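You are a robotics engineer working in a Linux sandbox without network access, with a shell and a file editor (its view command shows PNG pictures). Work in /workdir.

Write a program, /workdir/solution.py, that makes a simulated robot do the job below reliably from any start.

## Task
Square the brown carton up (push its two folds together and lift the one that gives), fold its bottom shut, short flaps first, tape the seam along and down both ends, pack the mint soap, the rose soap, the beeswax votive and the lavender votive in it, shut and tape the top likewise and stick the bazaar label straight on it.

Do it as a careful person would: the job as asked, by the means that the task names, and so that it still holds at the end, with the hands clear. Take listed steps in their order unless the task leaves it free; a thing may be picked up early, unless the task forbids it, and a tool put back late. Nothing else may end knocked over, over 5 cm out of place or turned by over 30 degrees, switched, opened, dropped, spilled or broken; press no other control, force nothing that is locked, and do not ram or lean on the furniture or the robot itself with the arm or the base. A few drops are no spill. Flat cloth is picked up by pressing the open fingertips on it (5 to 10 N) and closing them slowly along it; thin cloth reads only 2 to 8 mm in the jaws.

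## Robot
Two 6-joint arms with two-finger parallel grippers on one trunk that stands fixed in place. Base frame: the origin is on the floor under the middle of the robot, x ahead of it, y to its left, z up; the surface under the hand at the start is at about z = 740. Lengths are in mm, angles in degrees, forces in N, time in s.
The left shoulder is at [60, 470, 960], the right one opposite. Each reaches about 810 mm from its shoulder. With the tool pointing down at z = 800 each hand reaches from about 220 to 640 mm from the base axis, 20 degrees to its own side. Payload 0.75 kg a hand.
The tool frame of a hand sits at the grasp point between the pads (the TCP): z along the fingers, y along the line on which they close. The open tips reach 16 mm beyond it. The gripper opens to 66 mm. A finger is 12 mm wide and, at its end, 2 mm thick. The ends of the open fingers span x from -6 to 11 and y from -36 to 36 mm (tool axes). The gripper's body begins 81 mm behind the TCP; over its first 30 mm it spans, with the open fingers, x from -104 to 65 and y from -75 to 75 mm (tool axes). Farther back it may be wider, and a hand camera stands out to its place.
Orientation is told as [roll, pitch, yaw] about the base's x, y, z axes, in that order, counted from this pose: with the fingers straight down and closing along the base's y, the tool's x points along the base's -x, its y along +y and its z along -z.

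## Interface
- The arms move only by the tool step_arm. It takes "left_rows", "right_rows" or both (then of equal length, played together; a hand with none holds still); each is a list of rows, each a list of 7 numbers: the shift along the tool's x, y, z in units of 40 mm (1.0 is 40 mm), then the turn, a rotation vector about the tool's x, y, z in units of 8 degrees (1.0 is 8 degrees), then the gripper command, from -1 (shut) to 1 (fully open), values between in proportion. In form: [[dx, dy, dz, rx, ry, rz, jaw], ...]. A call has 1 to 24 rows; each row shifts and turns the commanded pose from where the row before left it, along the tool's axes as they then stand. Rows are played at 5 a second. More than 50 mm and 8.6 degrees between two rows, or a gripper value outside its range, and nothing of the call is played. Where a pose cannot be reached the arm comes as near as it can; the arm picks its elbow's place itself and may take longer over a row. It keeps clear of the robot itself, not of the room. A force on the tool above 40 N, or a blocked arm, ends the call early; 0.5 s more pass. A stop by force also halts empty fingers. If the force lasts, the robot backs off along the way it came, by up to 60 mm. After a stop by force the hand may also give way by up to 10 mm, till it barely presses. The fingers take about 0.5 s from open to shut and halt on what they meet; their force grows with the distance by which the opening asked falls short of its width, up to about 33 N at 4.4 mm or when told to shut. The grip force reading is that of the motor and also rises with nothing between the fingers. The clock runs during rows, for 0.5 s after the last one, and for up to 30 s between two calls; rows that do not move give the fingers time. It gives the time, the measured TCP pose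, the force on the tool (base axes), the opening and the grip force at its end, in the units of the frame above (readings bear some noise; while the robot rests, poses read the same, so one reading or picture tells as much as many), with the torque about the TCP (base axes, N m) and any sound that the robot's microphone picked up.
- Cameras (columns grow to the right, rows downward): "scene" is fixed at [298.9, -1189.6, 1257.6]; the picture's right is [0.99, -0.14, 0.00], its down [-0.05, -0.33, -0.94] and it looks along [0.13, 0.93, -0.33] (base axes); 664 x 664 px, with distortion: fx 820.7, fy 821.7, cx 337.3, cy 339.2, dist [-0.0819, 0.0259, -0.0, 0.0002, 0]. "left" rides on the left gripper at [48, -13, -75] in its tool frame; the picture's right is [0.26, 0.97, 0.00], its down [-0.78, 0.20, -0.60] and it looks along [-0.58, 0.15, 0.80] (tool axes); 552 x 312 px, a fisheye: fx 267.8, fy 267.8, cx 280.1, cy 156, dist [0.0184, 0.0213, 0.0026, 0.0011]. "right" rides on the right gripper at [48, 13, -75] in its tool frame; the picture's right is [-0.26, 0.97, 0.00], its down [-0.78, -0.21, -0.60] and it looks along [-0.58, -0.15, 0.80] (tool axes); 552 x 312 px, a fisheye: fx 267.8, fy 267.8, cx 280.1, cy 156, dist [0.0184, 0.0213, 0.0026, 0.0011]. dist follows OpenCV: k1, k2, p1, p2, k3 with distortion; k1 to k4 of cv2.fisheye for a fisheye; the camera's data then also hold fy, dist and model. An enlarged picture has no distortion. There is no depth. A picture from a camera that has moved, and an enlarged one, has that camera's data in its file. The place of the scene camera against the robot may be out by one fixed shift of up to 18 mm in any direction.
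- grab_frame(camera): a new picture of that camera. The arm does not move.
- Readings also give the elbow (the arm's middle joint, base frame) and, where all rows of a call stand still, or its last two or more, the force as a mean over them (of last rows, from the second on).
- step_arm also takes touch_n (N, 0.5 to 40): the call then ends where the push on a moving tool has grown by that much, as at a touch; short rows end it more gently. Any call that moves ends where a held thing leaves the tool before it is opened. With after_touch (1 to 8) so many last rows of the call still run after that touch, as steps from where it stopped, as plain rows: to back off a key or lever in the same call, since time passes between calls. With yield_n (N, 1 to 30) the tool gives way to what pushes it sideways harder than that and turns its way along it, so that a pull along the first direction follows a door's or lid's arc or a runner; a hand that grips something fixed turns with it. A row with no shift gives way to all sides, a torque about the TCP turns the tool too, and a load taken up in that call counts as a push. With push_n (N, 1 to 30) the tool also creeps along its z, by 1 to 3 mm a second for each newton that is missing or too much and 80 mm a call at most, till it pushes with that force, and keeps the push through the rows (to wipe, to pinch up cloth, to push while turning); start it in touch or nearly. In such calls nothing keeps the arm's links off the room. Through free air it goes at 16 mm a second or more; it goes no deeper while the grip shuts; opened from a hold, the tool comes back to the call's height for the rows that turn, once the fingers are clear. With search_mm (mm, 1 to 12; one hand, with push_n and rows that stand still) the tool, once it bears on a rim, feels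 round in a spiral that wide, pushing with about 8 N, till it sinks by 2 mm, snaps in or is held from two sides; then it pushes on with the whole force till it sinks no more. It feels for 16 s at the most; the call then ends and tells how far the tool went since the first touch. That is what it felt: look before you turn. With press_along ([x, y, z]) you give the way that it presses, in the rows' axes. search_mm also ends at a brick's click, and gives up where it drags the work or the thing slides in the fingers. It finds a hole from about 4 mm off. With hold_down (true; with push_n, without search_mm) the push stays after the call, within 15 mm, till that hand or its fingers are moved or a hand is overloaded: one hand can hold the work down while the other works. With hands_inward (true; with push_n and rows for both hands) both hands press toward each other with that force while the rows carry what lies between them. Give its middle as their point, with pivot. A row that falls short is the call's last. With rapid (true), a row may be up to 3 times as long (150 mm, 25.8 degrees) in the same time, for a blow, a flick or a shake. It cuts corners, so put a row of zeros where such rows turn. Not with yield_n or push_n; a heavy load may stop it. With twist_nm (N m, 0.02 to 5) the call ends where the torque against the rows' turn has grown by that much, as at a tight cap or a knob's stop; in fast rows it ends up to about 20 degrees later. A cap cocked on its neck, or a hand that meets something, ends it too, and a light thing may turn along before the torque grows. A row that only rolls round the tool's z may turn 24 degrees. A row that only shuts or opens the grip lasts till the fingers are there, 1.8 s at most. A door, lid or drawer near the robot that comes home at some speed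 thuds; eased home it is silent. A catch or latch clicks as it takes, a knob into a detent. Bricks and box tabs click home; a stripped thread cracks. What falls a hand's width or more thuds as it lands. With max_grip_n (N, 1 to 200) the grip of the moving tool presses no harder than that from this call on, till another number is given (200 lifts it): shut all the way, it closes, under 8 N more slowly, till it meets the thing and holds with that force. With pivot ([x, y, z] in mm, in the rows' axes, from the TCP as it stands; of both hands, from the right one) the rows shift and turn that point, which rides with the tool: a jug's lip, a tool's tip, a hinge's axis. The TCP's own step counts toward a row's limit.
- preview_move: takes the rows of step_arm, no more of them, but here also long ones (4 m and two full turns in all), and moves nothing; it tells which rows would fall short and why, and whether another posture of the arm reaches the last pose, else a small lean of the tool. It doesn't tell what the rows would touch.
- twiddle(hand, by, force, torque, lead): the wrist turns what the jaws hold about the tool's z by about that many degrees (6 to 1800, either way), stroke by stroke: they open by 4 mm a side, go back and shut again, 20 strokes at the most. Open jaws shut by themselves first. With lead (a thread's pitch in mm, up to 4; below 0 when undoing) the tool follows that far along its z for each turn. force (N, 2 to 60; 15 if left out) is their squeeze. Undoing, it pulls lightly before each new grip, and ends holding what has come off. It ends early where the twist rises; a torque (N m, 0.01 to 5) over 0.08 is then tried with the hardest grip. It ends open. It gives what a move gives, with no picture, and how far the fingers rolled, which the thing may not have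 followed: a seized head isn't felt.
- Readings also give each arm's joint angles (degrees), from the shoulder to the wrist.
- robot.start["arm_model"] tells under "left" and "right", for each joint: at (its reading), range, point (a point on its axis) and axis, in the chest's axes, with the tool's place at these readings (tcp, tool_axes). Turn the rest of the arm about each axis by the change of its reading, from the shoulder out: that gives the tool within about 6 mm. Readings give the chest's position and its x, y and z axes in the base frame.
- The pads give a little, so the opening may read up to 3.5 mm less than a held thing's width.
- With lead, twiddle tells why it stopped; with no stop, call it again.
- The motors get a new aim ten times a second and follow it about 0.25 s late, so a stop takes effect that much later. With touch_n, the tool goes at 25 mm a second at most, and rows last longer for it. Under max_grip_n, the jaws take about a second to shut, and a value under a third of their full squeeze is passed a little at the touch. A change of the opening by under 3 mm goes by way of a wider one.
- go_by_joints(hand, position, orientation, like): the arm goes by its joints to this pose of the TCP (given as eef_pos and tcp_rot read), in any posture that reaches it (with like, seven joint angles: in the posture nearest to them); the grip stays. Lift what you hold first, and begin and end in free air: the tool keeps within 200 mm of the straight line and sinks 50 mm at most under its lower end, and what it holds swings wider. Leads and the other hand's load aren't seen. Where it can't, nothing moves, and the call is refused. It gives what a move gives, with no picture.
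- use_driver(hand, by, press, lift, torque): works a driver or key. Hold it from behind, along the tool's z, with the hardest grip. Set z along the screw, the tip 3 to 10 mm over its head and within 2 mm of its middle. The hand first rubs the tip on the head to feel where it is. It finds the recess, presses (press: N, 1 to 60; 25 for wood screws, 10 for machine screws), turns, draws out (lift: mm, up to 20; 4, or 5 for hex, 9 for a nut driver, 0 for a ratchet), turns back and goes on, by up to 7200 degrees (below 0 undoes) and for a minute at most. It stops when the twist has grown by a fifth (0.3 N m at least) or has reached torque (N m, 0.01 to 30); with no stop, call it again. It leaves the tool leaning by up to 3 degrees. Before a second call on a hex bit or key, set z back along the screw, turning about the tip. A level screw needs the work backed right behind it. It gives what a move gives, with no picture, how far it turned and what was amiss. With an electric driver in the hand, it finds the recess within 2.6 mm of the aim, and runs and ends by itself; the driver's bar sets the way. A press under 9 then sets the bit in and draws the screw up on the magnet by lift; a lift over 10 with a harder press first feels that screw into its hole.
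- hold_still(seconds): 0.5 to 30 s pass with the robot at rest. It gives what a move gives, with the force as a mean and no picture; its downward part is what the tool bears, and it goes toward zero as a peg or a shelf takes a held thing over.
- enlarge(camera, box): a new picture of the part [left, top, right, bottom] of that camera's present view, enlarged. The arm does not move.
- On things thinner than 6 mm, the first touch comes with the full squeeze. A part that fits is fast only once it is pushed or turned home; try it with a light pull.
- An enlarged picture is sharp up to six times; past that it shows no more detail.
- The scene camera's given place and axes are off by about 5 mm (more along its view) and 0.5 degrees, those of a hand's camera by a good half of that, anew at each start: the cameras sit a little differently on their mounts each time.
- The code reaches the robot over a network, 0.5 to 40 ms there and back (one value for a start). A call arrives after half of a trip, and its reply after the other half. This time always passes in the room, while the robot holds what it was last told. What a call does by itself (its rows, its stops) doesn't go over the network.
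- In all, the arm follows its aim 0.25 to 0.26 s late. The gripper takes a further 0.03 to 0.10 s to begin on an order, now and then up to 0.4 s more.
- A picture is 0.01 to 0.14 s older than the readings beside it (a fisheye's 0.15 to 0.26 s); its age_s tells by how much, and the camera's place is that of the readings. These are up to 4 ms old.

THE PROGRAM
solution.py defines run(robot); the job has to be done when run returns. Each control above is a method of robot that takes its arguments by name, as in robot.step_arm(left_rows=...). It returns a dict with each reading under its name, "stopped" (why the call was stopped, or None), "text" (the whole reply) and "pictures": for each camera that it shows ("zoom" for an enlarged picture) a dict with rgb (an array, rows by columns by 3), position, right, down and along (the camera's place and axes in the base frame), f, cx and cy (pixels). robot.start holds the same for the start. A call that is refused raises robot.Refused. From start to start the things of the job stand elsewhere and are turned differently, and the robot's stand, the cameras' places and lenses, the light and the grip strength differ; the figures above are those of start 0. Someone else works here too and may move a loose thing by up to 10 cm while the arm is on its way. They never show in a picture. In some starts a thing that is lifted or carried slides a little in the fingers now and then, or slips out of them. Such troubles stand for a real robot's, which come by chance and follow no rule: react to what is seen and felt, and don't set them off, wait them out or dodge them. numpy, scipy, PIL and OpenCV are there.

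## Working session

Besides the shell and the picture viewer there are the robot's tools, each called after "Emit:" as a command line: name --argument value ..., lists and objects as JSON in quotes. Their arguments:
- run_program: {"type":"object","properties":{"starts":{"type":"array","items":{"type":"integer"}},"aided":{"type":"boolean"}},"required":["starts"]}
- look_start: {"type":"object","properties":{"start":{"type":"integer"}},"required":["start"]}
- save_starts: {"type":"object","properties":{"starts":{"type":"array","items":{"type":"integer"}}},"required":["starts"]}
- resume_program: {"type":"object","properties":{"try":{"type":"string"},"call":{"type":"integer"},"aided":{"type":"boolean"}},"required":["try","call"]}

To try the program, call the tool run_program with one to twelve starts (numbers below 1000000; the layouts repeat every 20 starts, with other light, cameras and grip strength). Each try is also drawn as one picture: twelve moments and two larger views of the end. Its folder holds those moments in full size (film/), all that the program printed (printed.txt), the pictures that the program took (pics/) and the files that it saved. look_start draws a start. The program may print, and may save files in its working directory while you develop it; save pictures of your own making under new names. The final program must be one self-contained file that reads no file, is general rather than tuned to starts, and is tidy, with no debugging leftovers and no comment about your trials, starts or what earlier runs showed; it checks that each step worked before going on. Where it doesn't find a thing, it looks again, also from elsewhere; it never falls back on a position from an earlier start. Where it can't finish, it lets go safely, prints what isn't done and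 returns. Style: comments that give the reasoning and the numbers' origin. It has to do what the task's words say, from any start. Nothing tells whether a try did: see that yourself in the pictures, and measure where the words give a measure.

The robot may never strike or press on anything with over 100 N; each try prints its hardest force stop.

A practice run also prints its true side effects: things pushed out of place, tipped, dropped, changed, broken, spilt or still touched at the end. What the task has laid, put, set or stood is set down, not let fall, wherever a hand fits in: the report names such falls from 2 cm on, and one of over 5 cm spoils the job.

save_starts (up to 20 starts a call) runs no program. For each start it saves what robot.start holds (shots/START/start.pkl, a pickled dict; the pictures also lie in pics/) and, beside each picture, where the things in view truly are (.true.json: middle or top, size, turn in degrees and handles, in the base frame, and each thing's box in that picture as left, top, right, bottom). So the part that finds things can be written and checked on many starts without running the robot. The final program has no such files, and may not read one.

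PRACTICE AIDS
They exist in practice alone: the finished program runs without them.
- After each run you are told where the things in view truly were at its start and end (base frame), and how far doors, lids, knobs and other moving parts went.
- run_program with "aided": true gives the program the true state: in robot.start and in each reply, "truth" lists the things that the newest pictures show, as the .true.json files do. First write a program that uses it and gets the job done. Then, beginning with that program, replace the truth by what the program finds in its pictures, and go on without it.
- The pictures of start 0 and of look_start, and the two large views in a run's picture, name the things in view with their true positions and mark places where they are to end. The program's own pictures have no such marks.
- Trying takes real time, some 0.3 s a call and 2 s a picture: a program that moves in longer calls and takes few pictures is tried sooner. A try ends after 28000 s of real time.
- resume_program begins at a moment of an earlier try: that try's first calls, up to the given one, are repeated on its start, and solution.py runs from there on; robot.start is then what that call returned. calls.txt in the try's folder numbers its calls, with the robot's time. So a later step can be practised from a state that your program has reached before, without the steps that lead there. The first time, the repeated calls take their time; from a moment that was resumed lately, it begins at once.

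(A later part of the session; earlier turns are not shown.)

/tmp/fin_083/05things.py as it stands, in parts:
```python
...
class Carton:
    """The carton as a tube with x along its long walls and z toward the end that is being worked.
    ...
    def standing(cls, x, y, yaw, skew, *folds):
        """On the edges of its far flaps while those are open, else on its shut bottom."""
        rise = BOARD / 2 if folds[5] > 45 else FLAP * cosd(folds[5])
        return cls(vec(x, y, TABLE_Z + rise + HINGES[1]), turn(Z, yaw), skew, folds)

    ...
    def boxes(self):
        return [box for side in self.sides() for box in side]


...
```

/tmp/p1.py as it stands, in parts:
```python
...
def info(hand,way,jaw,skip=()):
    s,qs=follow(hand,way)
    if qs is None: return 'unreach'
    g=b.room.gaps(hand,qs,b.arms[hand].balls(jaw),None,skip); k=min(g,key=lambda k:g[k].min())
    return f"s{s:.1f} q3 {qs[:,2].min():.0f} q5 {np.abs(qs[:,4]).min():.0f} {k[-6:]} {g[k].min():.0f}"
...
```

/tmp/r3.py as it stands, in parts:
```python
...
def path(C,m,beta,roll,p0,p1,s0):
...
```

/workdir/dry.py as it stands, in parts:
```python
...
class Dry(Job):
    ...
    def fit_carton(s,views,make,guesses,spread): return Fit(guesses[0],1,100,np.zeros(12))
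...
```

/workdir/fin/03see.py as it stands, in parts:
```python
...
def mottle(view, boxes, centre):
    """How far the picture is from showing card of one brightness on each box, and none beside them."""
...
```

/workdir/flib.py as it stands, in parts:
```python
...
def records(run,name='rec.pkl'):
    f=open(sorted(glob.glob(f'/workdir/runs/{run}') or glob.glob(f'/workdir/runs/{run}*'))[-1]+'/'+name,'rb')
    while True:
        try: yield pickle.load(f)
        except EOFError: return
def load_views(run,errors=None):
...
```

```bash
cd /workdir && cat fin/03*.py
```

```text
# ---------------------------------------------------------------- pictures

# Hue, saturation and the play in hue of each colour, once the table's grey is made neutral.
COLOURS = {"card": (34, 0.43, 15), "green": (130, 0.26, 35), "pink": (338, 0.24, 24), "yellow": (48, 0.68, 14),
           "violet": (270, 0.30, 28), "red": (2, 0.62, 14), "tape": (30, 0.72, 9)}


def ramp(x, low, high):
    return np.clip((x - low) / (high - low), 0, 1)


class View:
    """A hand camera's fisheye picture: turns points of the base frame into pixels, and pixels into colours."""

    def __init__(self, picture, hand, read_p, read_R, read_q):
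        self.hand, self.read = hand, (read_p, read_R, read_q)
        u, _, vt = np.linalg.svd(np.column_stack([picture["right"], picture["down"], picture["along"]]))
        self.p, self.R = vec(*picture["position"]), u @ vt
        self.mount = read_R.T @ (self.p - read_p), read_R.T @ self.R
        self.f, self.c = vec(picture["f"], picture["fy"]), vec(picture["cx"], picture["cy"])
        self.k = picture["dist"]
        self.rgb = np.ascontiguousarray(picture["rgb"])
        # The nearly grey parts, mostly the table, tell the colour cast and the exposure.
        some = self.rgb[::4, ::4].reshape(-1, 3).astype(np.float32)
        some = some[(some.max(1) > 90) & (some.max(1) < 245) & (some.min(1) > 0.85 * some.max(1))]
        grey = np.median(some, 0) if len(some) > 200 else np.float32([170, 170, 170])
        self.hsv = cv2.split(cv2.cvtColor(self.rgb / grey, cv2.COLOR_RGB2HSV))
        self.blind = np.zeros(self.rgb.shape[:2], bool)
        self.maps = {}

    def corrected(self, errors):
        """The same picture, from where the camera truly was if its arm has those errors."""
        view = copy.copy(self)
        p, R = errors.true_pose(self.hand, *self.read)
        view.p, view.R = p + R @ (self.mount[0] + errors.camera), R @ from_rotvec(errors.tilt) @ self.mount[1]
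        return view

    def pixels(self, points):
        c = (points - self.p) @ self.R
        r = np.maximum(norm(c[..., :2]), 1e-9)
        a = np.minimum(np.arctan2(r, c[..., 2]), 1.5)
        a = a * np.polyval([*self.k[::-1], 1], a * a)
        return c[..., :2] * (a / r)[..., None] * self.f + self.c

    def hide(self, centres, radii):
        """Marks the robot's own black parts, which lie within those balls, as telling nothing."""
        cover = np.zeros(self.blind.shape, np.uint8)
        for pixel, distance, radius in zip(self.pixels(centres), norm(centres - self.p), radii + 9):
            if distance > radius:
                cv2.circle(cover, pixel.astype(int), int(self.f[0] * math.asin(radius / distance)), 1, -1)
        _, s, v = self.hsv
        black = cover & ((v < 0.22) | (v < 0.62) & (s < 0.27))
        self.blind |= cv2.dilate(black, np.ones((3, 3))) > 0

    def colour(self, name):
        """How well each pixel matches a colour, from 0 to 1; NaN where the robot is in the way."""
        if name not in self.maps:
            h, s, v = self.hsv
            if name == "black":
                match = ramp(v, 0.85, 0.5) * ramp(s, 0.45, 0.3)
            elif name == "white":
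                match = ramp(v, 0.6, 1.35) * ramp(s, 0.3, 0.15)
            elif name == "shade":      # no match, but the brightness, in which a step of 8 % makes an edge
                match = 2.5 * np.log(v + 0.05)
            elif name == "table":
                match = ramp(np.abs(v - 1), 0.45, 0.3) * ramp(s, 0.15, 0.09)
            else:
                hue, saturation, play = COLOURS[name]
                match = ramp(s / saturation, 0.25, 0.85) * np.exp(-(wrap(h - hue) / play) ** 4) * ramp(v, 0.12, 0.25)
                if name in ("green", "pink"):
                    match = self.with_glare(match * ramp(s, 0.6, 0.5))
            self.maps[name] = np.where(self.blind, np.nan, match).astype(np.float32)
        return self.maps[name]

    def with_glare(self, match):
        """Glare bleaches a soap's top, which still belongs to the coloured sides that it adjoins."""
        glare = ((self.rgb.max(2) > 250) | (self.hsv[2] > 1.35)) & (self.hsv[1] < 0.22)
        count, labels, stats, _ = cv2.connectedComponentsWithStats(np.uint8(glare))
        border = np.bincount(labels[cv2.dilate(np.uint8(match > 0.5), np.ones((3, 3))) > 0], minlength=count)
        adjoins = (border > np.sqrt(stats[:, cv2.CC_STAT_AREA])) & (np.arange(count) > 0)
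        return np.maximum(match, adjoins[labels])

    def sample(self, name, points):
        """That colour's match at a grid of points."""
        return sample(self.colour(name), self.pixels(points))


def sample(image, pixels):
    pixels = pixels.astype(np.float32)
    return cv2.remap(image, pixels[..., 0], pixels[..., 1], cv2.INTER_LINEAR, borderValue=math.nan)


# ---------------------------------------------------------------- fitting outlines to pictures

SQUARE = np.array([(1, 1), (-1, 1), (-1, -1), (1, -1)], float)
CIRCLE = np.array([(cosd(a), sind(a)) for a in np.arange(0, 360, 22.5)]) * 1.01
Fit = namedtuple("Fit", "x share count doubt")


def faces(box):
    """A box's cross-section, and the normals and distances of its faces: the sides, then top and bottom."""
    corners = (CIRCLE if box.round else SQUARE) * box.half[:2]
    normals = np.cross(np.roll(corners, -1, 0) @ [X, Y] - corners @ [X, Y], Z)
    normals /= norm(normals)[:, None]
    return corners, np.vstack([normals, Z, -Z]), np.r_[(normals[:, :2] * corners).sum(1), box.half[2], box.half[2]]


def first_hit(boxes, eye, points):
    """Where the lines from the eye through the points first meet a box: 1 is at the point, inf is nowhere."""
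    found = np.full(points.shape[:-1], np.inf)
    for box in boxes:
        _, normals, distances = faces(box)
        rate = (points - eye) @ box.R @ normals.T
        t = (distances - normals @ box.R.T @ (eye - box.p)) / np.where(np.abs(rate) < 1e-9, 1e-9, rate)
        enter, leave = np.where(rate < 0, t, 0).max(-1), np.where(rate > 0, t, np.inf).min(-1)
        found = np.where(enter < leave, np.minimum(found, enter), found)
    return found


def placed(boxes, index, local):
    places, axes = np.array([box.p for box in boxes]), np.array([box.R for box in boxes])
    return places[index] + np.einsum("nij,nj->ni", axes[index], local)


def outline(view, boxes, screens=(), inner=False, pitch=6.0):
    """Points about pitch pixels apart on the outline of the boxes, where no screen hides it.

    With inner, they lie instead on the edges at which one box stands in front of another.
    Gives each point's box, its place in that box's frame, and the outward direction in the picture.
    """
    index, local, along = [np.zeros(0, int)], [np.zeros((0, 3))], [np.zeros((0, 3))]
    for i, box in enumerate(boxes):
        corners, normals, distances = faces(box)
        facing = normals @ box.R.T @ (view.p - box.p) > distances
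        sides, step = facing[:-2], pitch * norm(view.p - box.p) / view.f[0]
        top, bottom = (corners @ [X, Y] + Z * z for z in (box.half[2], -box.half[2]))
        # An edge is on the outline where just one of its two faces is turned to the camera.
        seen = np.r_[sides != facing[-2], sides != facing[-1], sides != np.roll(sides, 1)]
        starts = np.vstack([top, bottom, bottom])[seen]
        runs = np.vstack([np.roll(top, -1, 0), np.roll(bottom, -1, 0), top])[seen] - starts
        counts = (norm(runs) / step + 0.75).astype(int)
        edge = np.repeat(np.arange(len(runs)), counts)
        t = (np.arange(len(edge)) - (np.cumsum(counts) - counts)[edge] + 0.5) / counts[edge]
        index.append(np.full(len(edge), i))
        local.append(starts[edge] + runs[edge] * t[:, None])
        along.append(runs[edge] @ box.R.T)
    index, local, along = map(np.concatenate, (index, local, along))
    points = placed(boxes, index, local)
    sight = points - view.p
    out = np.cross(along, sight)      # one pixel outward
    out *= (np.sign((out * (points - placed(boxes, index, 0 * local))).sum(1))
            * norm(sight) / view.f[0] / np.maximum(norm(out), 1e-9))[:, None]
    beside = first_hit(boxes, view.p, points + out * vec(0.4, 3)[:, None, None])
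    keep = (np.isfinite(beside) & (beside > 1 + 10 / norm(sight)) if inner else np.isinf(beside)).all(0)
    keep &= (first_hit(screens, view.p, points + out * vec(-3, 3)[:, None, None]) > 0.99).all(0)
    keep &= sight @ view.R[:, 2] > 0.3 * norm(sight)
    pixels = view.pixels(points)
    normal = (view.pixels(points + along / 100) - pixels)[:, ::-1] * (1, -1)
    normal *= (np.sign(((view.pixels(points + out) - pixels) * normal).sum(1)) / np.maximum(norm(normal), 1e-9))[:, None]
    return index[keep], local[keep], normal[keep]


def edges(image, pixels, normals, reach, either_way):
    """How far out along each normal the image drops most steeply, and by how much (NaN where it is hidden)."""
    steps, n = np.arange(-reach - 3, reach + 4), 2 * reach + 1
    values = sample(image, pixels[:, None] + normals[:, None] * steps[:, None])
    drop = sum(w * (values[:, 3 - k:3 - k + n] - values[:, 3 + k:3 + k + n]) for k, w in ((1, 0.4), (2, 0.4), (3, 0.2)))
    hidden, drop = np.isnan(drop[:, reach]), np.nan_to_num(np.tanh(np.abs(drop)) if either_way else drop)
    best = np.argmax(drop * (1 - 0.5 * (steps[3:-3] / (reach + 1)) ** 2), 1).clip(1, n - 2)
    a, b, c = (drop[np.arange(len(drop)), best + k] for k in (-1, 0, 1))
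    return best - reach + np.clip((c - a) / np.maximum(2 * (2 * b - a - c), 1e-6), -1, 1), np.where(hidden, np.nan, b)


def fit(model, guess, spread, reaches=(24, 24, 12, 12, 6, 6, 3, 3), start=None):
    """Moves the parameters till the model's outlines lie on the edges of their colours.

    model(parameters) lists (view, colour, boxes, screens); spread is how far each parameter may well lie from
    the guess. Each pass seeks edges within its reach in pixels. Also gives the share of the visible outline
    that ends on an edge, the number of such points, and each parameter's standard error.
    """
    guess, spread = vec(*guess), vec(*spread)
    x = vec(*(guess if start is None else start))
    for reach in reaches:
        marks, visible = {}, 0
        for i, (view, colour, boxes, screens) in enumerate(model(x)):
            index, local, normal = outline(view, boxes, screens, colour == "shade")
            if len(index):
                pixels = view.pixels(placed(boxes, index, local))
                offset, drop = edges(view.colour(colour), pixels, normal, reach, colour == "shade")
                good = drop > 0.2
                visible += np.isfinite(drop).sum()
                if good.any():
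                    marks[i] = [a[good] for a in (index, local, normal, (pixels * normal).sum(1) + offset, drop)]
        if not marks:
            return Fit(x, 0.0, 0, spread)

        def misses(parameters):
            parts = model(parameters)
            return np.concatenate([(parts[i][0].pixels(placed(parts[i][2], index, local)) * normal).sum(1) - goal
                                   for i, (index, local, normal, goal, _) in marks.items()])

        miss, strength = misses(x), ramp(np.concatenate([mark[4] for mark in marks.values()]), 0, 0.6)
        slope = np.column_stack([(misses(x + nudge) - miss) * 50 for nudge in np.diag(spread / 50)])
        step = np.zeros(len(x))
        for scale in reach * vec(1, 0.6, 0.4, 0.3, 0.3):
            # Far misses count little; and as neighbours err together, each counts as good to half the reach.
            weight = strength / (1 + ((miss + slope @ step) / scale) ** 2) ** 2 / (reach / 2) ** 2
            firmness = slope.T @ (slope * weight[:, None]) + np.eye(len(x))
            step = -np.linalg.solve(firmness, slope.T @ (weight * miss) + (x - guess) / spread)
        x = x + step * spread
    count = int((np.abs(miss + slope @ step) < 1.5).sum())
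    return Fit(x, min(1.0, count / max(visible, 1)), count, np.sqrt(np.diag(np.linalg.inv(firmness))) * spread)


def mottle(view, boxes, centre):
    """How far the picture is from showing card of one brightness on each box, and none beside them."""
    span, sight = np.arange(-170, 171, 3.0), (centre - view.p) / norm(centre - view.p)
    across = np.cross(sight, Z) / norm(sight[:2])
    points = centre + np.stack(np.meshgrid(span, span), -1) @ [across, np.cross(sight, across)]
    shade, card = view.sample("shade", points), view.sample("card", points)
    hits = [np.full(shade.shape, 1e9)] + [first_hit([box], view.p, points) for box in boxes]
    shown = np.where(np.isnan(shade), -1, np.argmin(hits, 0))
    faces_cost = sum((np.minimum(np.abs(shade[on] - np.median(shade[on])), 1) + (1 - card[on]) / 2).sum()
                     for on in (shown == i for i in range(1, len(hits))) if on.any())
    return (card[shown == 0].sum() + faces_cost) / shade.size


CELL = 5.0      # the maps of the table, over all that the arms can reach, have cells this wide
CELLS = np.stack(np.meshgrid(np.arange(150, 850, CELL), np.arange(-800, 500, CELL), indexing="ij"), -1) @ [X, Y]


def chart(views, colour, z):
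    """A map of where the views show a colour at height z, and of where they show anything."""
    total, seen = np.zeros((2, *CELLS.shape[:2]), np.float32)
    for view in views:
        match = view.sample(colour, CELLS + Z * z)
        # Near, steep views count most.
        weight = np.isfinite(match) * ((view.p[2] - z) / norm(CELLS + Z * z - view.p) ** 2 * 300) ** 3
        total += weight * np.nan_to_num(match)
        seen += weight
    return total / (seen + 1e-3), seen / (seen + 1e-3)


def search(views, parts, yaws, near=None, within=150.0):
    """(score, x, y, yaw) where coloured parts, given about the origin, best match the table's maps.

    A part scores by how much more of its colour lies on it than in a 20 mm band round it.
    """
    span = CELL * np.arange(-50, 51)
    grid = np.stack(np.meshgrid(span, span, indexing="ij"), -1) @ [X, Y]
    heights = [np.mean([box.p[2] + np.abs(box.R[2]) @ box.half for box in boxes]) for _, boxes, _ in parts]
    maps = [chart(views, colour, z) for (colour, _, _), z in zip(parts, heights)]
    allowed = True if near is None else norm(CELLS - level(near, 0)) < within
    best = (-math.inf, 0.0, 0.0, 0.0)
    for yaw in yaws:
        score = 0.0
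        for (_, boxes, _), (match, seen) in zip(parts, maps):
            gaps = np.min([box_gaps(box, grid + Z * box.p[2]) for box in moved(boxes, NIL, turn(Z, yaw))], 0)
            for sign, stencil in ((1, gaps < 1), (-1, (gaps > 5) & (gaps < 25))):
                sums = [cv2.filter2D(a, -1, np.float32(stencil / stencil.sum()), borderType=cv2.BORDER_CONSTANT)
                        for a in (match, seen)]
                score = score + (sign * sums[0] - 0.3 * (1 - sums[1])) / len(parts)
        cell = np.unravel_index(np.argmax(np.where(allowed, score, -9)), score.shape)
        best = max(best, (float(score[cell]), *CELLS[cell][:2], float(yaw)))
    return best
```

```bash
cd /workdir && cat flib.py | head -60; cat > /tmp/c1.py <<'E'
import sys; sys.path.insert(0,'/workdir')
from flib import *
class F(Job):
    def __init__(s): s.places={}; s.room={}
f=F(); ims=[]
for run,n,x in (('086_start12',161,(435,-239,138,84)),('086_start5',181,(618,-339,151,83))):
    V=load_views(run); vs=[v for v in V if v.info['n']<=n][-2:]
    c0=Carton.standing(*x,0,0,0,0,0,0,0,0)
    for fold in (92,68,150,34):
        g=np.r_[x,0,0,0,0,0,0,0,0]; g[4]=fold
        r=f.fit_carton(vs,Carton.standing,[g],(20,20,8,5,15,15,15,15,.1,5,.1,5)); c=Carton.standing(*r.x)
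        print(run,fold,r.x[:8].round(),round(r.share,2),r.count,[round(mottle(v,c.boxes(),c0.top)*3.5,3) for v in vs])
    for v in vs: ims.append(v.rgb[...,::-1].copy())
cv2.imwrite('pics/a.png',np.vstack([np.hstack(ims[:2]),np.hstack(ims[2:])]))
E
python3 /tmp/c1.py
```

```text
import json,glob,pickle,sys,time,os
for f in sorted(glob.glob('/workdir/fin/*.py')): exec(compile(open(f).read(),f,'exec'))
np.set_printoptions(suppress=True,linewidth=200,precision=1)
def truth(s):
    T={}
    for f in glob.glob(f'/workdir/shots/{s}/pics/*.true.json'):
        d=json.load(open(f))
        for t in (d if isinstance(d,list) else d['things']): T[t['name']]=t
    return T
def draw(view,groups,k=1.0,pitch=4):
    im=cv2.resize(view.rgb[...,::-1],None,fx=k,fy=k,interpolation=cv2.INTER_CUBIC).copy()
    for boxes in groups:
        i,l,n=map(np.concatenate,zip(outline(view,boxes,(),False,pitch),outline(view,boxes,(),True,pitch)))
        if len(i):
            for p in view.pixels(placed(boxes,i,l)): cv2.circle(im,tuple(int(a) for a in ((p+.5)*k-.5)*8),6,(255,0,0),-1,cv2.LINE_AA,3)
    return im
def grid(ims,cols):
    ims=list(ims); ims+=[0*ims[0]]*(-len(ims)%cols); cv2.imwrite('/workdir/pics/a.png',np.vstack([np.hstack(ims[i:i+cols]) for i in range(0,len(ims),cols)]))
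def records(run,name='rec.pkl'):
    f=open(sorted(glob.glob(f'/workdir/runs/{run}') or glob.glob(f'/workdir/runs/{run}*'))[-1]+'/'+name,'rb')
    while True:
        try: yield pickle.load(f)
        except EOFError: return
def load_views(run,errors=None):
    out=[]
    for d in records(run,'views.pkl'):
        h=d['hand']; rd,op,er=d['arms'][h]
        E={k:Errors.of(a[2]) if errors is None else errors[k] for k,a in d['arms'].items()}
        v=View(d['pic'],h,*rd).corrected(E[h])
        for k,(r,o,_) in d['arms'].items():
            pts,rad=arm_balls(k,r[2]+E[k].joints,hand_balls(k,o)); v.hide(pts[0],rad)
        v.info=d; out.append(v)
    return out
def true_places(T):
    P={}
    if 'brown carton back wall' in T:
        az=T['brown carton inside']['yaw']; P['flat carton']=vec(*(np.array(T['brown carton back wall']['centre'])-heading(az)*75)[:2],az)
    for n,m,d in [(g,g,0) for g in GOODS]+[('tape gun','red tape gun',0),('label','bazaar label',90)]:
        if m in T: P[n]=vec(*T[m]['centre'][:2],T[m]['yaw']+d)
    return P
def cal(s):
    pl,E=pickle.load(open(f'/tmp/cal{s}.pkl','rb')); return pl,{h:Errors.of(E[h]) for h in E}
def trace(run,a,b):
    """(n, name, kwargs, reply, {hand:(tip,axes)}) with the calibrated errors"""
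    E=None
    for d in records(run,'views.pkl'): E={k:Errors.of(x[2]) for k,x in d['arms'].items()}
    for n,name,k,r in records(run):
        if a<=n<=b and 'left_eef_pos' in r:
            out={}
            for h in SIDE:
                arm=Arm(h,r); arm.correct(E[h]); out[h]=(arm.tip,arm.axes)
            yield n,name,k,r,out

def versus(c,info,end):
    """errors of a fitted standing carton against the fresh truth: per flap (hinge error, angle error)"""
    out=[]
    for n in ('left','right','front','back'):
        m=f'brown carton {n} {end} flap'
        if m in info['truth']:
            t=info['truth'][m]; k=min(range(4),key=lambda k:norm(c.hinge(k)-t['pivot'])); out.append((k,c.hinge(k)-t['pivot'],round(t['now']),round(c.folds[k]-t['now'])))
086_start12 92 [ 435. -239.  138.   84.   92.   -2.   -1.   -5.] 0.71 182 [np.float32(0.527), np.float32(0.45)]
086_start12 68 [ 436. -238.  138.   84.   36.    0.   -1.   -5.] 0.86 240 [np.float32(0.531), np.float32(0.384)]
086_start12 150 [ 435. -239.  138.   84.  133.    1.   -1.   -5.] 0.83 206 [np.float32(0.529), np.float32(0.404)]
086_start12 34 [ 436. -238.  138.   84.   36.    0.   -1.   -5.] 0.87 241 [np.float32(0.531), np.float32(0.384)]
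086_start5 92 [ 618. -339.  151.   83.   92.   -2.    1.   -1.] 0.86 198 [np.float32(0.553), np.float32(0.346)]
086_start5 68 [ 618. -339.  151.   83.   32.   -2.    1.   -2.] 0.88 206 [np.float32(0.523), np.float32(0.339)]
086_start5 150 [ 618. -339.  151.   83.  152.   -2.    0.   -1.] 0.81 209 [np.float32(0.557), np.float32(0.501)]
086_start5 34 [ 618. -339.  151.   83.   31.   -2.    1.   -2.] 0.89 209 [np.float32(0.523), np.float32(0.339)]
```

View /workdir/pics/a.png

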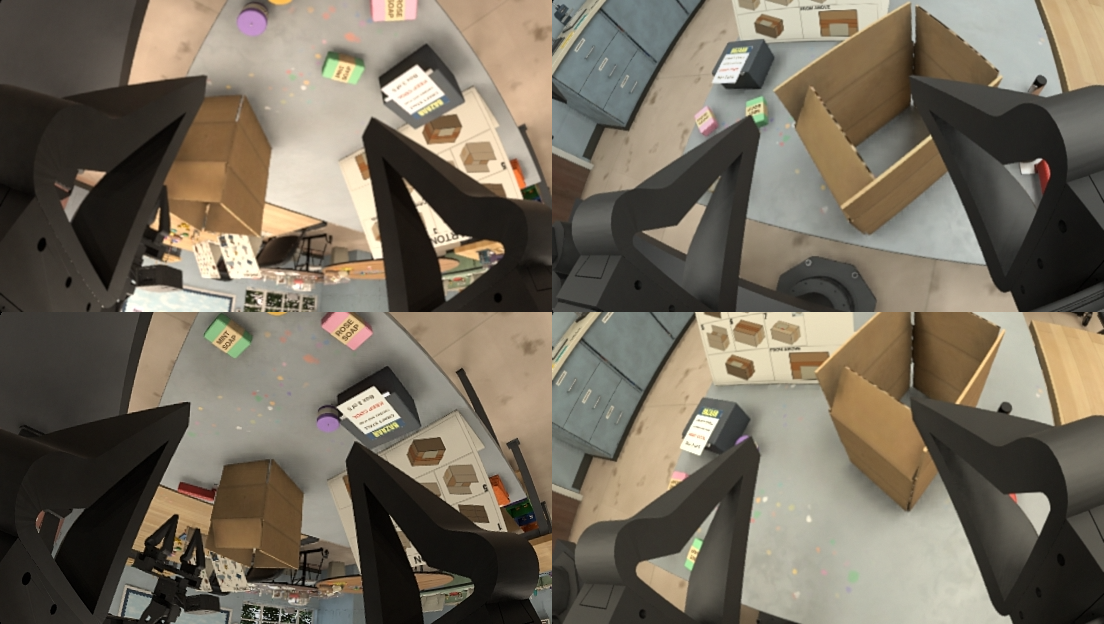

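```bash
cd /workdir && for r in runs/083_start*; do echo == $r; awk '/turn the carton over|t=.*turn/{f=1} f' $r/log.txt | cut -c1-170 | head -12; done | head -70; grep -n "spread" runs/083_start*/log.txt | cut -c1-200 | head -20
```

```text
== runs/083_start0
== runs/083_start12
== runs/083_start14
== runs/083_start18
== runs/083_start2
== runs/083_start5
== runs/083_start7
== runs/083_start9
runs/083_start0/log.txt:66:[548] trouble in spread the top's long flaps : the long flaps do not stay spread
runs/083_start0/log.txt:70:   [590] left spread the long flaps: gap -1 worth -15 az -40 lean 50
runs/083_start0/log.txt:74:   [611] left spread the long flaps: gap -2 worth -16 az -40 lean 50
runs/083_start0/log.txt:76:[626] trouble in spread the top's long flaps : the long flaps do not stay spread
runs/083_start0/log.txt:80:[659] trouble in spread the top's long flaps : no way is found to spread the long flaps
runs/083_start0/log.txt:81:[659] TROUBLE spread the top's long flaps no way is found to spread the long flaps
```

```bash
cd /workdir && cat fin/07*.py; cat dry.py | head -80
```

```text
# ---------------------------------------------------------------- moving the goods

SEAM = 133.0      # the seam's azimuth at which the right wrist gets the gun over both ends of the carton
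PACKING_LEANS = 26, 30      # steeper, the hand does not reach the carton's floor; flatter, it meets the rim
HANDOVER = vec(335, 65, TABLE_Z)      # beside the carton, where both hands reach well
# The hand's lean forward and sideways, its azimuth against the thing's yaw, and how far past the middle it grips.
Grip = namedtuple("Grip", "lean side turn beyond")


def is_soap(name):
    return "soap" in name


def holding(name, place, grip, rise=0.0):
    """The tool's pose as it grips a good at a place: across a soap's width, or round a votive's upper half."""
    R = turn(Z, place[2] + grip.turn) @ turn(X, grip.side) @ aim(0, grip.lean)
    return Row(level(place, TABLE_Z + (24 if is_soap(name) else 30) + rise) + heading(place[2] + grip.turn) * grip.beyond, R)


def footprint(boxes):
    """Points round the edges of boxes, seen from above."""
    ring = np.array([a + (b - a) * t for a, b in zip(SQUARE, np.roll(SQUARE, -1, 0)) for t in np.arange(0, 1, 0.1)])
    return np.vstack([box.p + (np.clip(ring / norm(ring)[:, None] if box.round else ring, -1, 1) * box.half[:2]) @ box.R.T[:2]
                      for box in boxes])


def apart(points, boxes):
    """The least level distance from each of the points to the upright boxes."""
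    return np.min([box_gaps(box._replace(half=box.half + Z * 1000), points) for box in boxes], 0)


class Mover(Finder):
    """Picks the goods up and sets them down."""

    def __init__(self, robot):
        super().__init__(robot)
        self.held = None      # the good in the fingers, with its hand and its grip

    def grip_plan(self, hand, name, leans, odd=False, place=None):
        """(plan, grip) for taking a good with that hand, or (None, None) if the hand finds no room.

        Odd grips lean sideways, go off a soap's middle and open the jaws less, to get by other things.
        """
        options, jaw = {}, 59 if odd else OPEN
        turns, beyond = ((90, -90), (0, -16, 16)) if is_soap(name) else (range(-180, 180, 10 if odd else 15), (0,))
        for grip in product(leans, range(-30, 31, 10) if odd else (0,), turns, beyond if odd else (0,)):
            row = holding(name, self.places[name] if place is None else place, grip := Grip(*grip))
            if norm(row.p - row.R[:, 2] * HAND - shoulder(hand)) < UPPER + FORE:
                way = [Row(row.p - row.R[:, 2] * 35 + Z * 40, row.R, jaw), row, Row(row.p + Z * 60, row.R)]
                options[grip] = way, -abs(grip.lean - 26) / 6 - abs(grip.side) / 4 - abs(grip.beyond) / 8
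        plan = self.choose(hand, options.values(), jaw, (name,), 12)
        if plan is None or plan.gap < (-4 if odd else 3) or plan.worth < -25:
            return None, None
        return plan, next(grip for grip, (way, _) in options.items() if way is plan.way)

    def grip_plans(self, name):
        """The hands' ways to take a good: the plain ones, best first, and then the odd ones."""
        for leans, odd in ((15, 28, 40), False), (range(0, 65, 8), True):
            found = [pair for hand in SIDE if (pair := self.grip_plan(hand, name, leans, odd))[0]]
            yield from sorted(found, key=lambda pair: -pair[0].worth)

    def take(self, name, plan, grip):
        """Grips a good and lifts it. Tells whether it is held; if not, its place is known anew."""
        hand, arm = plan.hand, self.arms[plan.hand]
        self.park(*set(SIDE) - {hand})
        above = self.begin(plan, f"grip the {name}")[0]
        if self.find(name, [self.look(hand)]) > 15 or norm(arm.p - above.p) > 1:
            return False
        row = holding(name, self.places[name], grip)
        row = Row(row.p, row.R if is_soap(name) else above.R)
        if not self.move(hand, Row(row.p - row.R[:, 2] * 20 + Z * 15, row.R), row, speed=80, may_stop=True):
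            self.move(hand, Row(jaw=SHUT), STAY, STAY, max_grip_n=20)
            arm.load = np.array([[*(row.R.T @ (level(self.places[name], TABLE_Z + 15) - row.p)), 42 if is_soap(name) else 31]])
            # The goods are 46 and 48 across: less as the pads give, more if held aslant.
            if 40 < arm.opening < 56 and not self.move(hand, Row(row.p + Z * 60), speed=100, may_stop=True):
                self.forget(name)
                self.held = name, hand, grip
                return True
        arm.load = NO_LOAD
        self.move(hand, Row(jaw=OPEN), STAY, Row(above.p))
        self.find(name)
        return False

    def put(self, name, plan):
        """Sets the held good down at the end of the plan's way and draws the hand back along it."""
        arm = self.arms[plan.hand]
        *over, down = self.begin(plan, f"set the {name} down")
        self.move(plan.hand, *over[1:], Row(down.p + Z * 8), speed=80)
        self.feel(plan.hand, -Z, 24, lag=2)
        self.move(plan.hand, Row(jaw=arm.opening + 11), STAY, STAY)
        arm.load, self.held = NO_LOAD, None
        self.move(plan.hand, *over[::-1], speed=90)

    def put_aside(self):
        """Sets the held good on a free spot; one that has slipped out is noted as being below the hand."""
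        name, hand, grip = self.held
        arm = self.arms[hand]
        place = level(arm.at, 0)
        if arm.opening > 40:
            plan, place = self.setting_plan(hand, name, grip._replace(side=0), [block(self.spot, SEAM, (LONG, WIDE, 1))], False)
            self.put(name, plan)
        arm.load, self.held = NO_LOAD, None
        self.note(name, place)

    def free_spots(self, hand, name, kept_free):
        """Places on the table in that hand's reach, best first: those with room, near where the hands pass things."""
        spots = (CELLS + Z * TABLE_Z)[::4, ::4].reshape(-1, 3)
        things = [box for other, boxes in self.room.items() for box in boxes if other not in ("table", name)]
        things += at_place([block((-150, -17, TABLE_Z), 0, (200, 120, 1))], self.places["tape gun"])      # the hand's room
        room = np.minimum(apart(spots, things) - 45, apart(spots, kept_free) - 30)
        good = ((room > 0) & (norm((spots - shoulder(hand))[:, :2]) < 630)
                & (spots[:, 0] > self.edges[0] + 42) & (spots[:, 1] < self.edges[1] - 42))
        return spots[good][np.argsort((norm(spots - HANDOVER) / 6 - np.minimum(room, 30))[good])]

    def setting_plan(self, hand, name, grip, kept_free, for_packing):
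        """(plan, place) for setting a good down outside those boxes, or (None, None)."""
        for spot in self.free_spots(hand, name, kept_free)[:60]:
            options = []
            for az in range(-180, 180, 15):
                place = vec(*spot[:2], az - grip.turn)
                askew = abs(wrap(az - 75, 180)) * is_soap(name)      # from the way the right hand points there
                if apart(footprint(at_place(GOODS[name].solid, place)), kept_free).min() > 3:
                    options.append(([holding(name, place, grip, 60), holding(name, place, grip)], -askew / 4, place))
            plan = self.choose(hand, [option[:2] for option in options], 58, (name,), 10)
            if plan and plan.gap > 4:
                place = next(place for way, _, place in options if way is plan.way)
                packing = for_packing and self.grip_plan("right", name, PACKING_LEANS, place=place)[0]
                if not for_packing or packing and packing.worth > 4:
                    return plan, place
        return None, None

    def moving_plans(self, name, kept_free, for_packing):
        for plan, grip in self.grip_plans(name):
            # Held aslant, a good turns square to the pads.
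            setting, place = self.setting_plan(plan.hand, name, grip._replace(side=0), kept_free, for_packing)
            if setting:
                return plan, grip, setting, place
        return None

    def relocate(self, name, kept_free, for_packing=False):
        """Sets a good down outside those boxes, and if so asked where the right hand can take it for packing."""
        for _ in range(4):
            plans = self.moving_plans(name, kept_free, for_packing)
            if plans is None:
                return False
            plan, grip, setting, place = plans
            if self.take(name, plan, grip):
                self.put(name, setting)
                self.note(name, place)
                self.find(name, [self.look(plan.hand)])
                return True
        raise Trouble(f"the {name} could not be taken")

    def clear_away(self, name, kept_free, for_packing=False):
        """Relocates a good; where the hands find no room for that, its neighbours go first."""
        others = [other for other in GOODS if other != name and len(self.places[other]) == 3]
        others.sort(key=lambda other: norm((self.places[other] - self.places[name])[:2]))
        while not self.relocate(name, kept_free, for_packing):
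            if not others:
                raise Trouble(f"no way is found to move the {name}")
            wanted = [block(self.places[name], 0, (150, 150, 1), True)] + [block(HANDOVER, 0, (110, 110, 1), True)] * for_packing
            self.relocate(others.pop(0), kept_free + wanted)

    def in_the_way(self, boxes, plans=()):
        """The goods that stand in those boxes or would be brushed by a hand that follows one of the plans."""
        gaps = [self.room.gaps(plan.hand, plan.qs, self.arms[plan.hand].balls(SHUT)) for plan in plans]
        return [name for name in GOODS if name in self.places
                and (apart(footprint(self.room[name]), boxes).min() < 0 or any(each[name].min() < 3 for each in gaps))]
"""kinematic dry run of the plans: python3 dry.py layouts..."""
exec(open('/workdir/flib.py').read())
st=pickle.load(open('/workdir/shots/0/start.pkl','rb'))
class M: start=st
LAY=pickle.load(open('/workdir/layouts.pkl','rb'))
class Dry(Job):
    rows=0; out=[]; width=46
    def play(s,rows,may_stop=False,**o):
        for h,some in rows.items():
            a=s.arms[h]; st=a.steps(some); a.played(st,a.encode(st)[1],None); a.at,a.axes,a.joints=a.p,a.R,a.q; a.opening=max(a.jaw,s.width if a.jaw<1 else 0)
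        s.rows+=len(some)+2.5
    def look(s,h): return None
    def refit(s,n,v): s.note(n,s.places[n]); return True
    def feel(s,*a,**k): return True
    def fit_carton(s,views,make,guesses,spread): return Fit(guesses[0],1,100,np.zeros(12))
    def see_packed(s,n,p): s.note(n,np.r_[p,FLOOR]); return True
    def push_open(s,l,r,u,k): s.move('left',*l.way); s.move('right',*r.way,Row(r.way[-1].p+Z*100))
    def take_gun(s): s.width=22; super().take_gun(); s.width=46
    def lay_strip(s): super().lay_strip(); s.width=46; return True
    def see_gun_in_hand(s):
        p,R=s.gun; s.right.load=np.column_stack([p+GUN_BALLS[:,:3]@R.T,GUN_BALLS[:,3]]); return True
    def roll(s,*m,**k):
        s.width=24 if m[-1][:2]==(90,-9) else 22; r=super().roll(*m,**k); return r+X*20*(m[-1][:2]==(-122,9))-Z*9*(m[-1][0]==124)
    def why(s,plan):
        g=s.room.gaps(plan.hand,plan.qs,s.arms[plan.hand].balls(plan.way[-1].jaw or 0),s.other(plan.hand)); z=plan.way[0].R
        return f' az{azimuth(z[:,2]):.0f} lean{np.degrees(np.arccos(-z[2,2])):.0f} x{z[2,0]:.1f} '+' '.join(f'{n[-7:]}={v.min():.0f}@{v.argmin()}/{len(v)}' for n,v in g.items() if v.min()<8)
    def begin(s,plan,what):
        if plan and (plan.gap<4 or plan.worth<-5 or V): s.out.append(f'{plan.hand[0]}:{what}:{plan.gap:.0f}/{plan.worth:.0f}'+(s.why(plan) if V else ''))
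        if what.startswith('set the') and 'carton wall 0' not in s.room or what.startswith('set') and plan and plan.way[0].p[2]<900: s.out.append('MOVE '+what[8:12])
        return super().begin(plan,what)
def setup(n):
    b=Dry(M); P,b.edges=LAY[n]; b.out=[]
    for k in P: b.note(k,P[k])
    for h in SIDE: a=b.arms[h]; a.q=a.posture(PARK[h].p,PARK[h].R,a.q); a.at,a.axes=a.p,a.R=a.pose(a.q); a.joints=a.q
    return b
V=os.environ.get('V')
if __name__=='__main__':
  for n in map(int,sys.argv[1:]):
    b=setup(n); t0=time.time()
    try:
        for what,step in b.steps()[1:]:
            t=time.time(); step()
            if time.time()-t>25: b.out.append(f'[{what} {time.time()-t:.0f}s]')
    except Trouble as e: b.out.append(f'TROUBLE {what}: {e}')
    print(n,f'{time.time()-t0:.0f}s sim {b.rows/5:.0f}',' | '.join(b.out),flush=True)
```

```bash
cd /workdir && sed -n 55,82p runs/083_start0/log.txt | cut -c1-190; cat /tmp/a2.py; grep -n "^\(49[0-9]\|5[01][0-9]\) " runs/083_start0/calls.txt | cut -c1-60 | tr '\n' ';'
```

```text
   [458] see [ 416. -190.  134.   88.   91.   84.   95.   85.] 0.65 139
   [460] see [ 417. -190.  133.   88.   91.   84.   95.   85.] 0.74 208
[460] t=1034 shut and tape the bottom | inside nan -47.0 tilt nan walls [87.9, 87.9, 92.1] bottom [92.2, 92.2, 90.3, 90.4] top [-0.0, 0.0, 5.0, -0.0]
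  [462] carry False
   [480] see [ 403. -193.  133.   88.   91.   75.   95.   86.] 0.74 159
  [480] carry True
   [499] see [ 406. -197.  134.   92.   -3.   -5.    2.    7.] 0.79 209
   [516] see [ 395. -182.  117.   91.   -4.  -24.    1.  -10.] 0.7 238
   [533] see [ 438. -141.  103.   92.    2.  -29.   -0.   -8.] 0.59 217
   [535] see [ 434. -140.  103.   93.    4.  -26.   -1.  -11.] 0.69 340
   [548] see [ 493. -143.  112.   94.   -3.  -24.    3.  -12.] 0.69 246
[548] trouble in spread the top's long flaps : the long flaps do not stay spread
   [555] see [ 492. -142.  112.   95.   -5.  -23.   -1.  -11.] 0.68 219
   [557] see [ 491. -138.  112.   92.   -1.  -23.   -2.  -11.] 0.7 353
   [588] see [ 563. -111.  121.   92.   -3.  -27.    2.   -9.] 0.73 224
   [590] left spread the long flaps: gap -1 worth -15 az -40 lean 50
   [605] see [ 579. -106.  128.   94.   -1.  -18.    1.  -13.] 0.64 226
   [607] see [ 578. -106.  128.   94.    0.  -19.    2.  -13.] 0.67 282
   [609] see [ 582. -102.  128.   93.   -1.  -22.    1.  -10.] 0.68 297
   [611] left spread the long flaps: gap -2 worth -16 az -40 lean 50
   [626] see [603. -76. 129.  93.  -0. -22.   2. -11.] 0.72 250
[626] trouble in spread the top's long flaps : the long flaps do not stay spread
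   [634] see [601. -76. 129.  94.   0. -22.   1. -12.] 0.63 196
   [636] see [600. -76. 129.  95.   1. -22.   1. -13.] 0.63 246
   [638] see [602. -74. 129.  93.  -2. -22.   2. -11.] 0.73 334
[659] trouble in spread the top's long flaps : no way is found to spread the long flaps
[659] TROUBLE spread the top's long flaps no way is found to spread the long flaps
import sys; sys.path.insert(0,'/workdir')
from flib import *
run,a,b=sys.argv[1],int(sys.argv[2]),int(sys.argv[3])
c=Carton.standing(*map(float,sys.argv[4:7]),88,*[0]*8) if len(sys.argv)<8 else Carton.standing(*map(float,sys.argv[4:7]),88,*[90]*8)
for n,name,k,r,o in trace(run,a,b):
    print(n,len(k.get('left_rows',[])),len(k.get('right_rows',[])),*[f"{h[0]} {((o[h][0]-c.top)@c.R).round()} o{r[h+'_opening']:.0f} F{(vec(*r[h+'_wrist_force'])@c.R).round()}" for h in SIDE],r.get('heard') or '')
490:490 1118.5 s step_arm;491:491 1124.0 s step_arm;492:492 1129.4 s step_arm;493:493 1130.1 s step_arm;494:494 1131.3 s step_arm;495:495 1131.3 s grab_frame;496:496 1138.0 s step_arm;497:497 1143.3 s step_arm;498:498 1146.1 s step_arm;499:499 1146.1 s grab_frame;500:500 1152.9 s step_arm;501:501 1154.2 s step_arm;502:502 1161.3 s step_arm;503:503 1162.5 s step_arm;504:504 1163.2 s step_arm;505:505 1165.6 s step_arm;506:506 1166.3 s step_arm;507:507 1167.0 s step_arm;508:508 1172.5 s step_arm;509:509 1176.0 s step_arm;510:510 1181.4 s step_arm;511:511 1182.6 s step_arm;512:512 1183.7 s step_arm;513:513 1183.7 s grab_frame;514:514 1189.4 s step_arm;515:515 1190.7 s step_arm;516:516 1190.8 s grab_frame;517:517 1197.5 s step_arm;518:518 1198.8 s step_arm;519:519 1205.0 s step_arm;
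```

```bash
cd /workdir && ls -l --time-style=full-iso runs/085_start0/solution.py runs/085_start0/film.png runs/086_start0/solution.py runs/086_start*/film.png runs/086_start0/ck* | awk '{print $7,$9}'; cat > /tmp/c2.py <<'E'
import sys; sys.path.insert(0,'/workdir')
from flib import *
for run in sys.argv[1:]:
    t=0; mv=0; n0=0; extra=[]; pics=0
    for n,name,k,r in records(run):
        if name=='grab_frame': pics+=1
        if 't' in r and name=='step_arm':
            rows=len(k.get('left_rows') or k.get('right_rows')); d=r['t']-t; t=r['t']; mv+=rows/5+0.5; extra.append((round(d-rows/5-0.5,1),n))
    print(run,'t',t,'rows',round(mv),'pics',pics,'calls',n,'big',sorted(extra)[::-1][:25], 'sum>1',round(sum(a for a,_ in extra if a>1)))
E
python3 /tmp/c2.py 086_start0 086_start9; grep "t=" runs/086_start0/log.txt | cut -c1-60; ls runs/086_start0
```

```text
00:00:00.000000000 runs/085_start0/film.png
04:27:05.777131457 runs/085_start0/solution.py
04:39:59.956793890 runs/086_start0/ck_100_2.txt
04:42:48.818836499 runs/086_start0/ck_176_3.txt
04:50:43.426211076 runs/086_start0/ck_352_4.txt
04:51:46.442214822 runs/086_start0/ck_371_5.txt
04:38:02.294165832 runs/086_start0/ck_43_0.txt
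04:39:28.958282145 runs/086_start0/ck_88_1.txt
00:00:00.000000000 runs/086_start0/film.png
04:35:13.769723033 runs/086_start0/solution.py
00:00:00.000000000 runs/086_start1/film.png
00:00:00.000000000 runs/086_start12/film.png
00:00:00.000000000 runs/086_start18/film.png
00:00:00.000000000 runs/086_start2/film.png
00:00:00.000000000 runs/086_start5/film.png
00:00:00.000000000 runs/086_start7/film.png
00:00:00.000000000 runs/086_start9/film.png
086_start0 t 1049.6 rows 915 pics 75 calls 517 big [(25.9, 44), (9.0, 349), (8.0, 217), (5.2, 327), (4.1, 177), (3.0, 133), (2.9, 424), (2.7, 461), (2.6, 353), (2.6, 219), (2.5, 372), (2.5, 236), (2.3, 249), (2.2, 472), (2.1, 101), (2.1, 89), (2.0, 391), (1.9, 445), (1.9, 406), (1.8, 475), (1.8, 301), (1.8, 193), (1.8, 168), (1.8, 124), (1.5, 148)] sum>1 104
086_start9 t 975.0 rows 866 pics 72 calls 494 big [(25.0, 45), (4.0, 193), (3.8, 344), (3.1, 148), (2.7, 431), (2.6, 237), (2.4, 367), (2.3, 253), (2.2, 402), (2.1, 417), (2.0, 387), (2.0, 266), (1.9, 449), (1.9, 112), (1.9, 102), (1.8, 210), (1.7, 182), (1.7, 163), (1.7, 138), (1.6, 446), (1.4, 477), (1.3, 470), (1.3, 383), (1.2, 277), (1.2, 160)] sum>1 75
[176] t=374 fold the bottom's short flaps | inside nan -40.0
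calls.txt
ck_100_2.txt
ck_176_3.txt
ck_352_4.txt
ck_371_5.txt
ck_43_0.txt
ck_88_1.txt
film
film.png
goes.pkl
log.txt
pics
printed.txt
rec.pkl
s352_bottom.jpg
s517_cap.jpg
solution.py
tape.pkl
views.pkl
```

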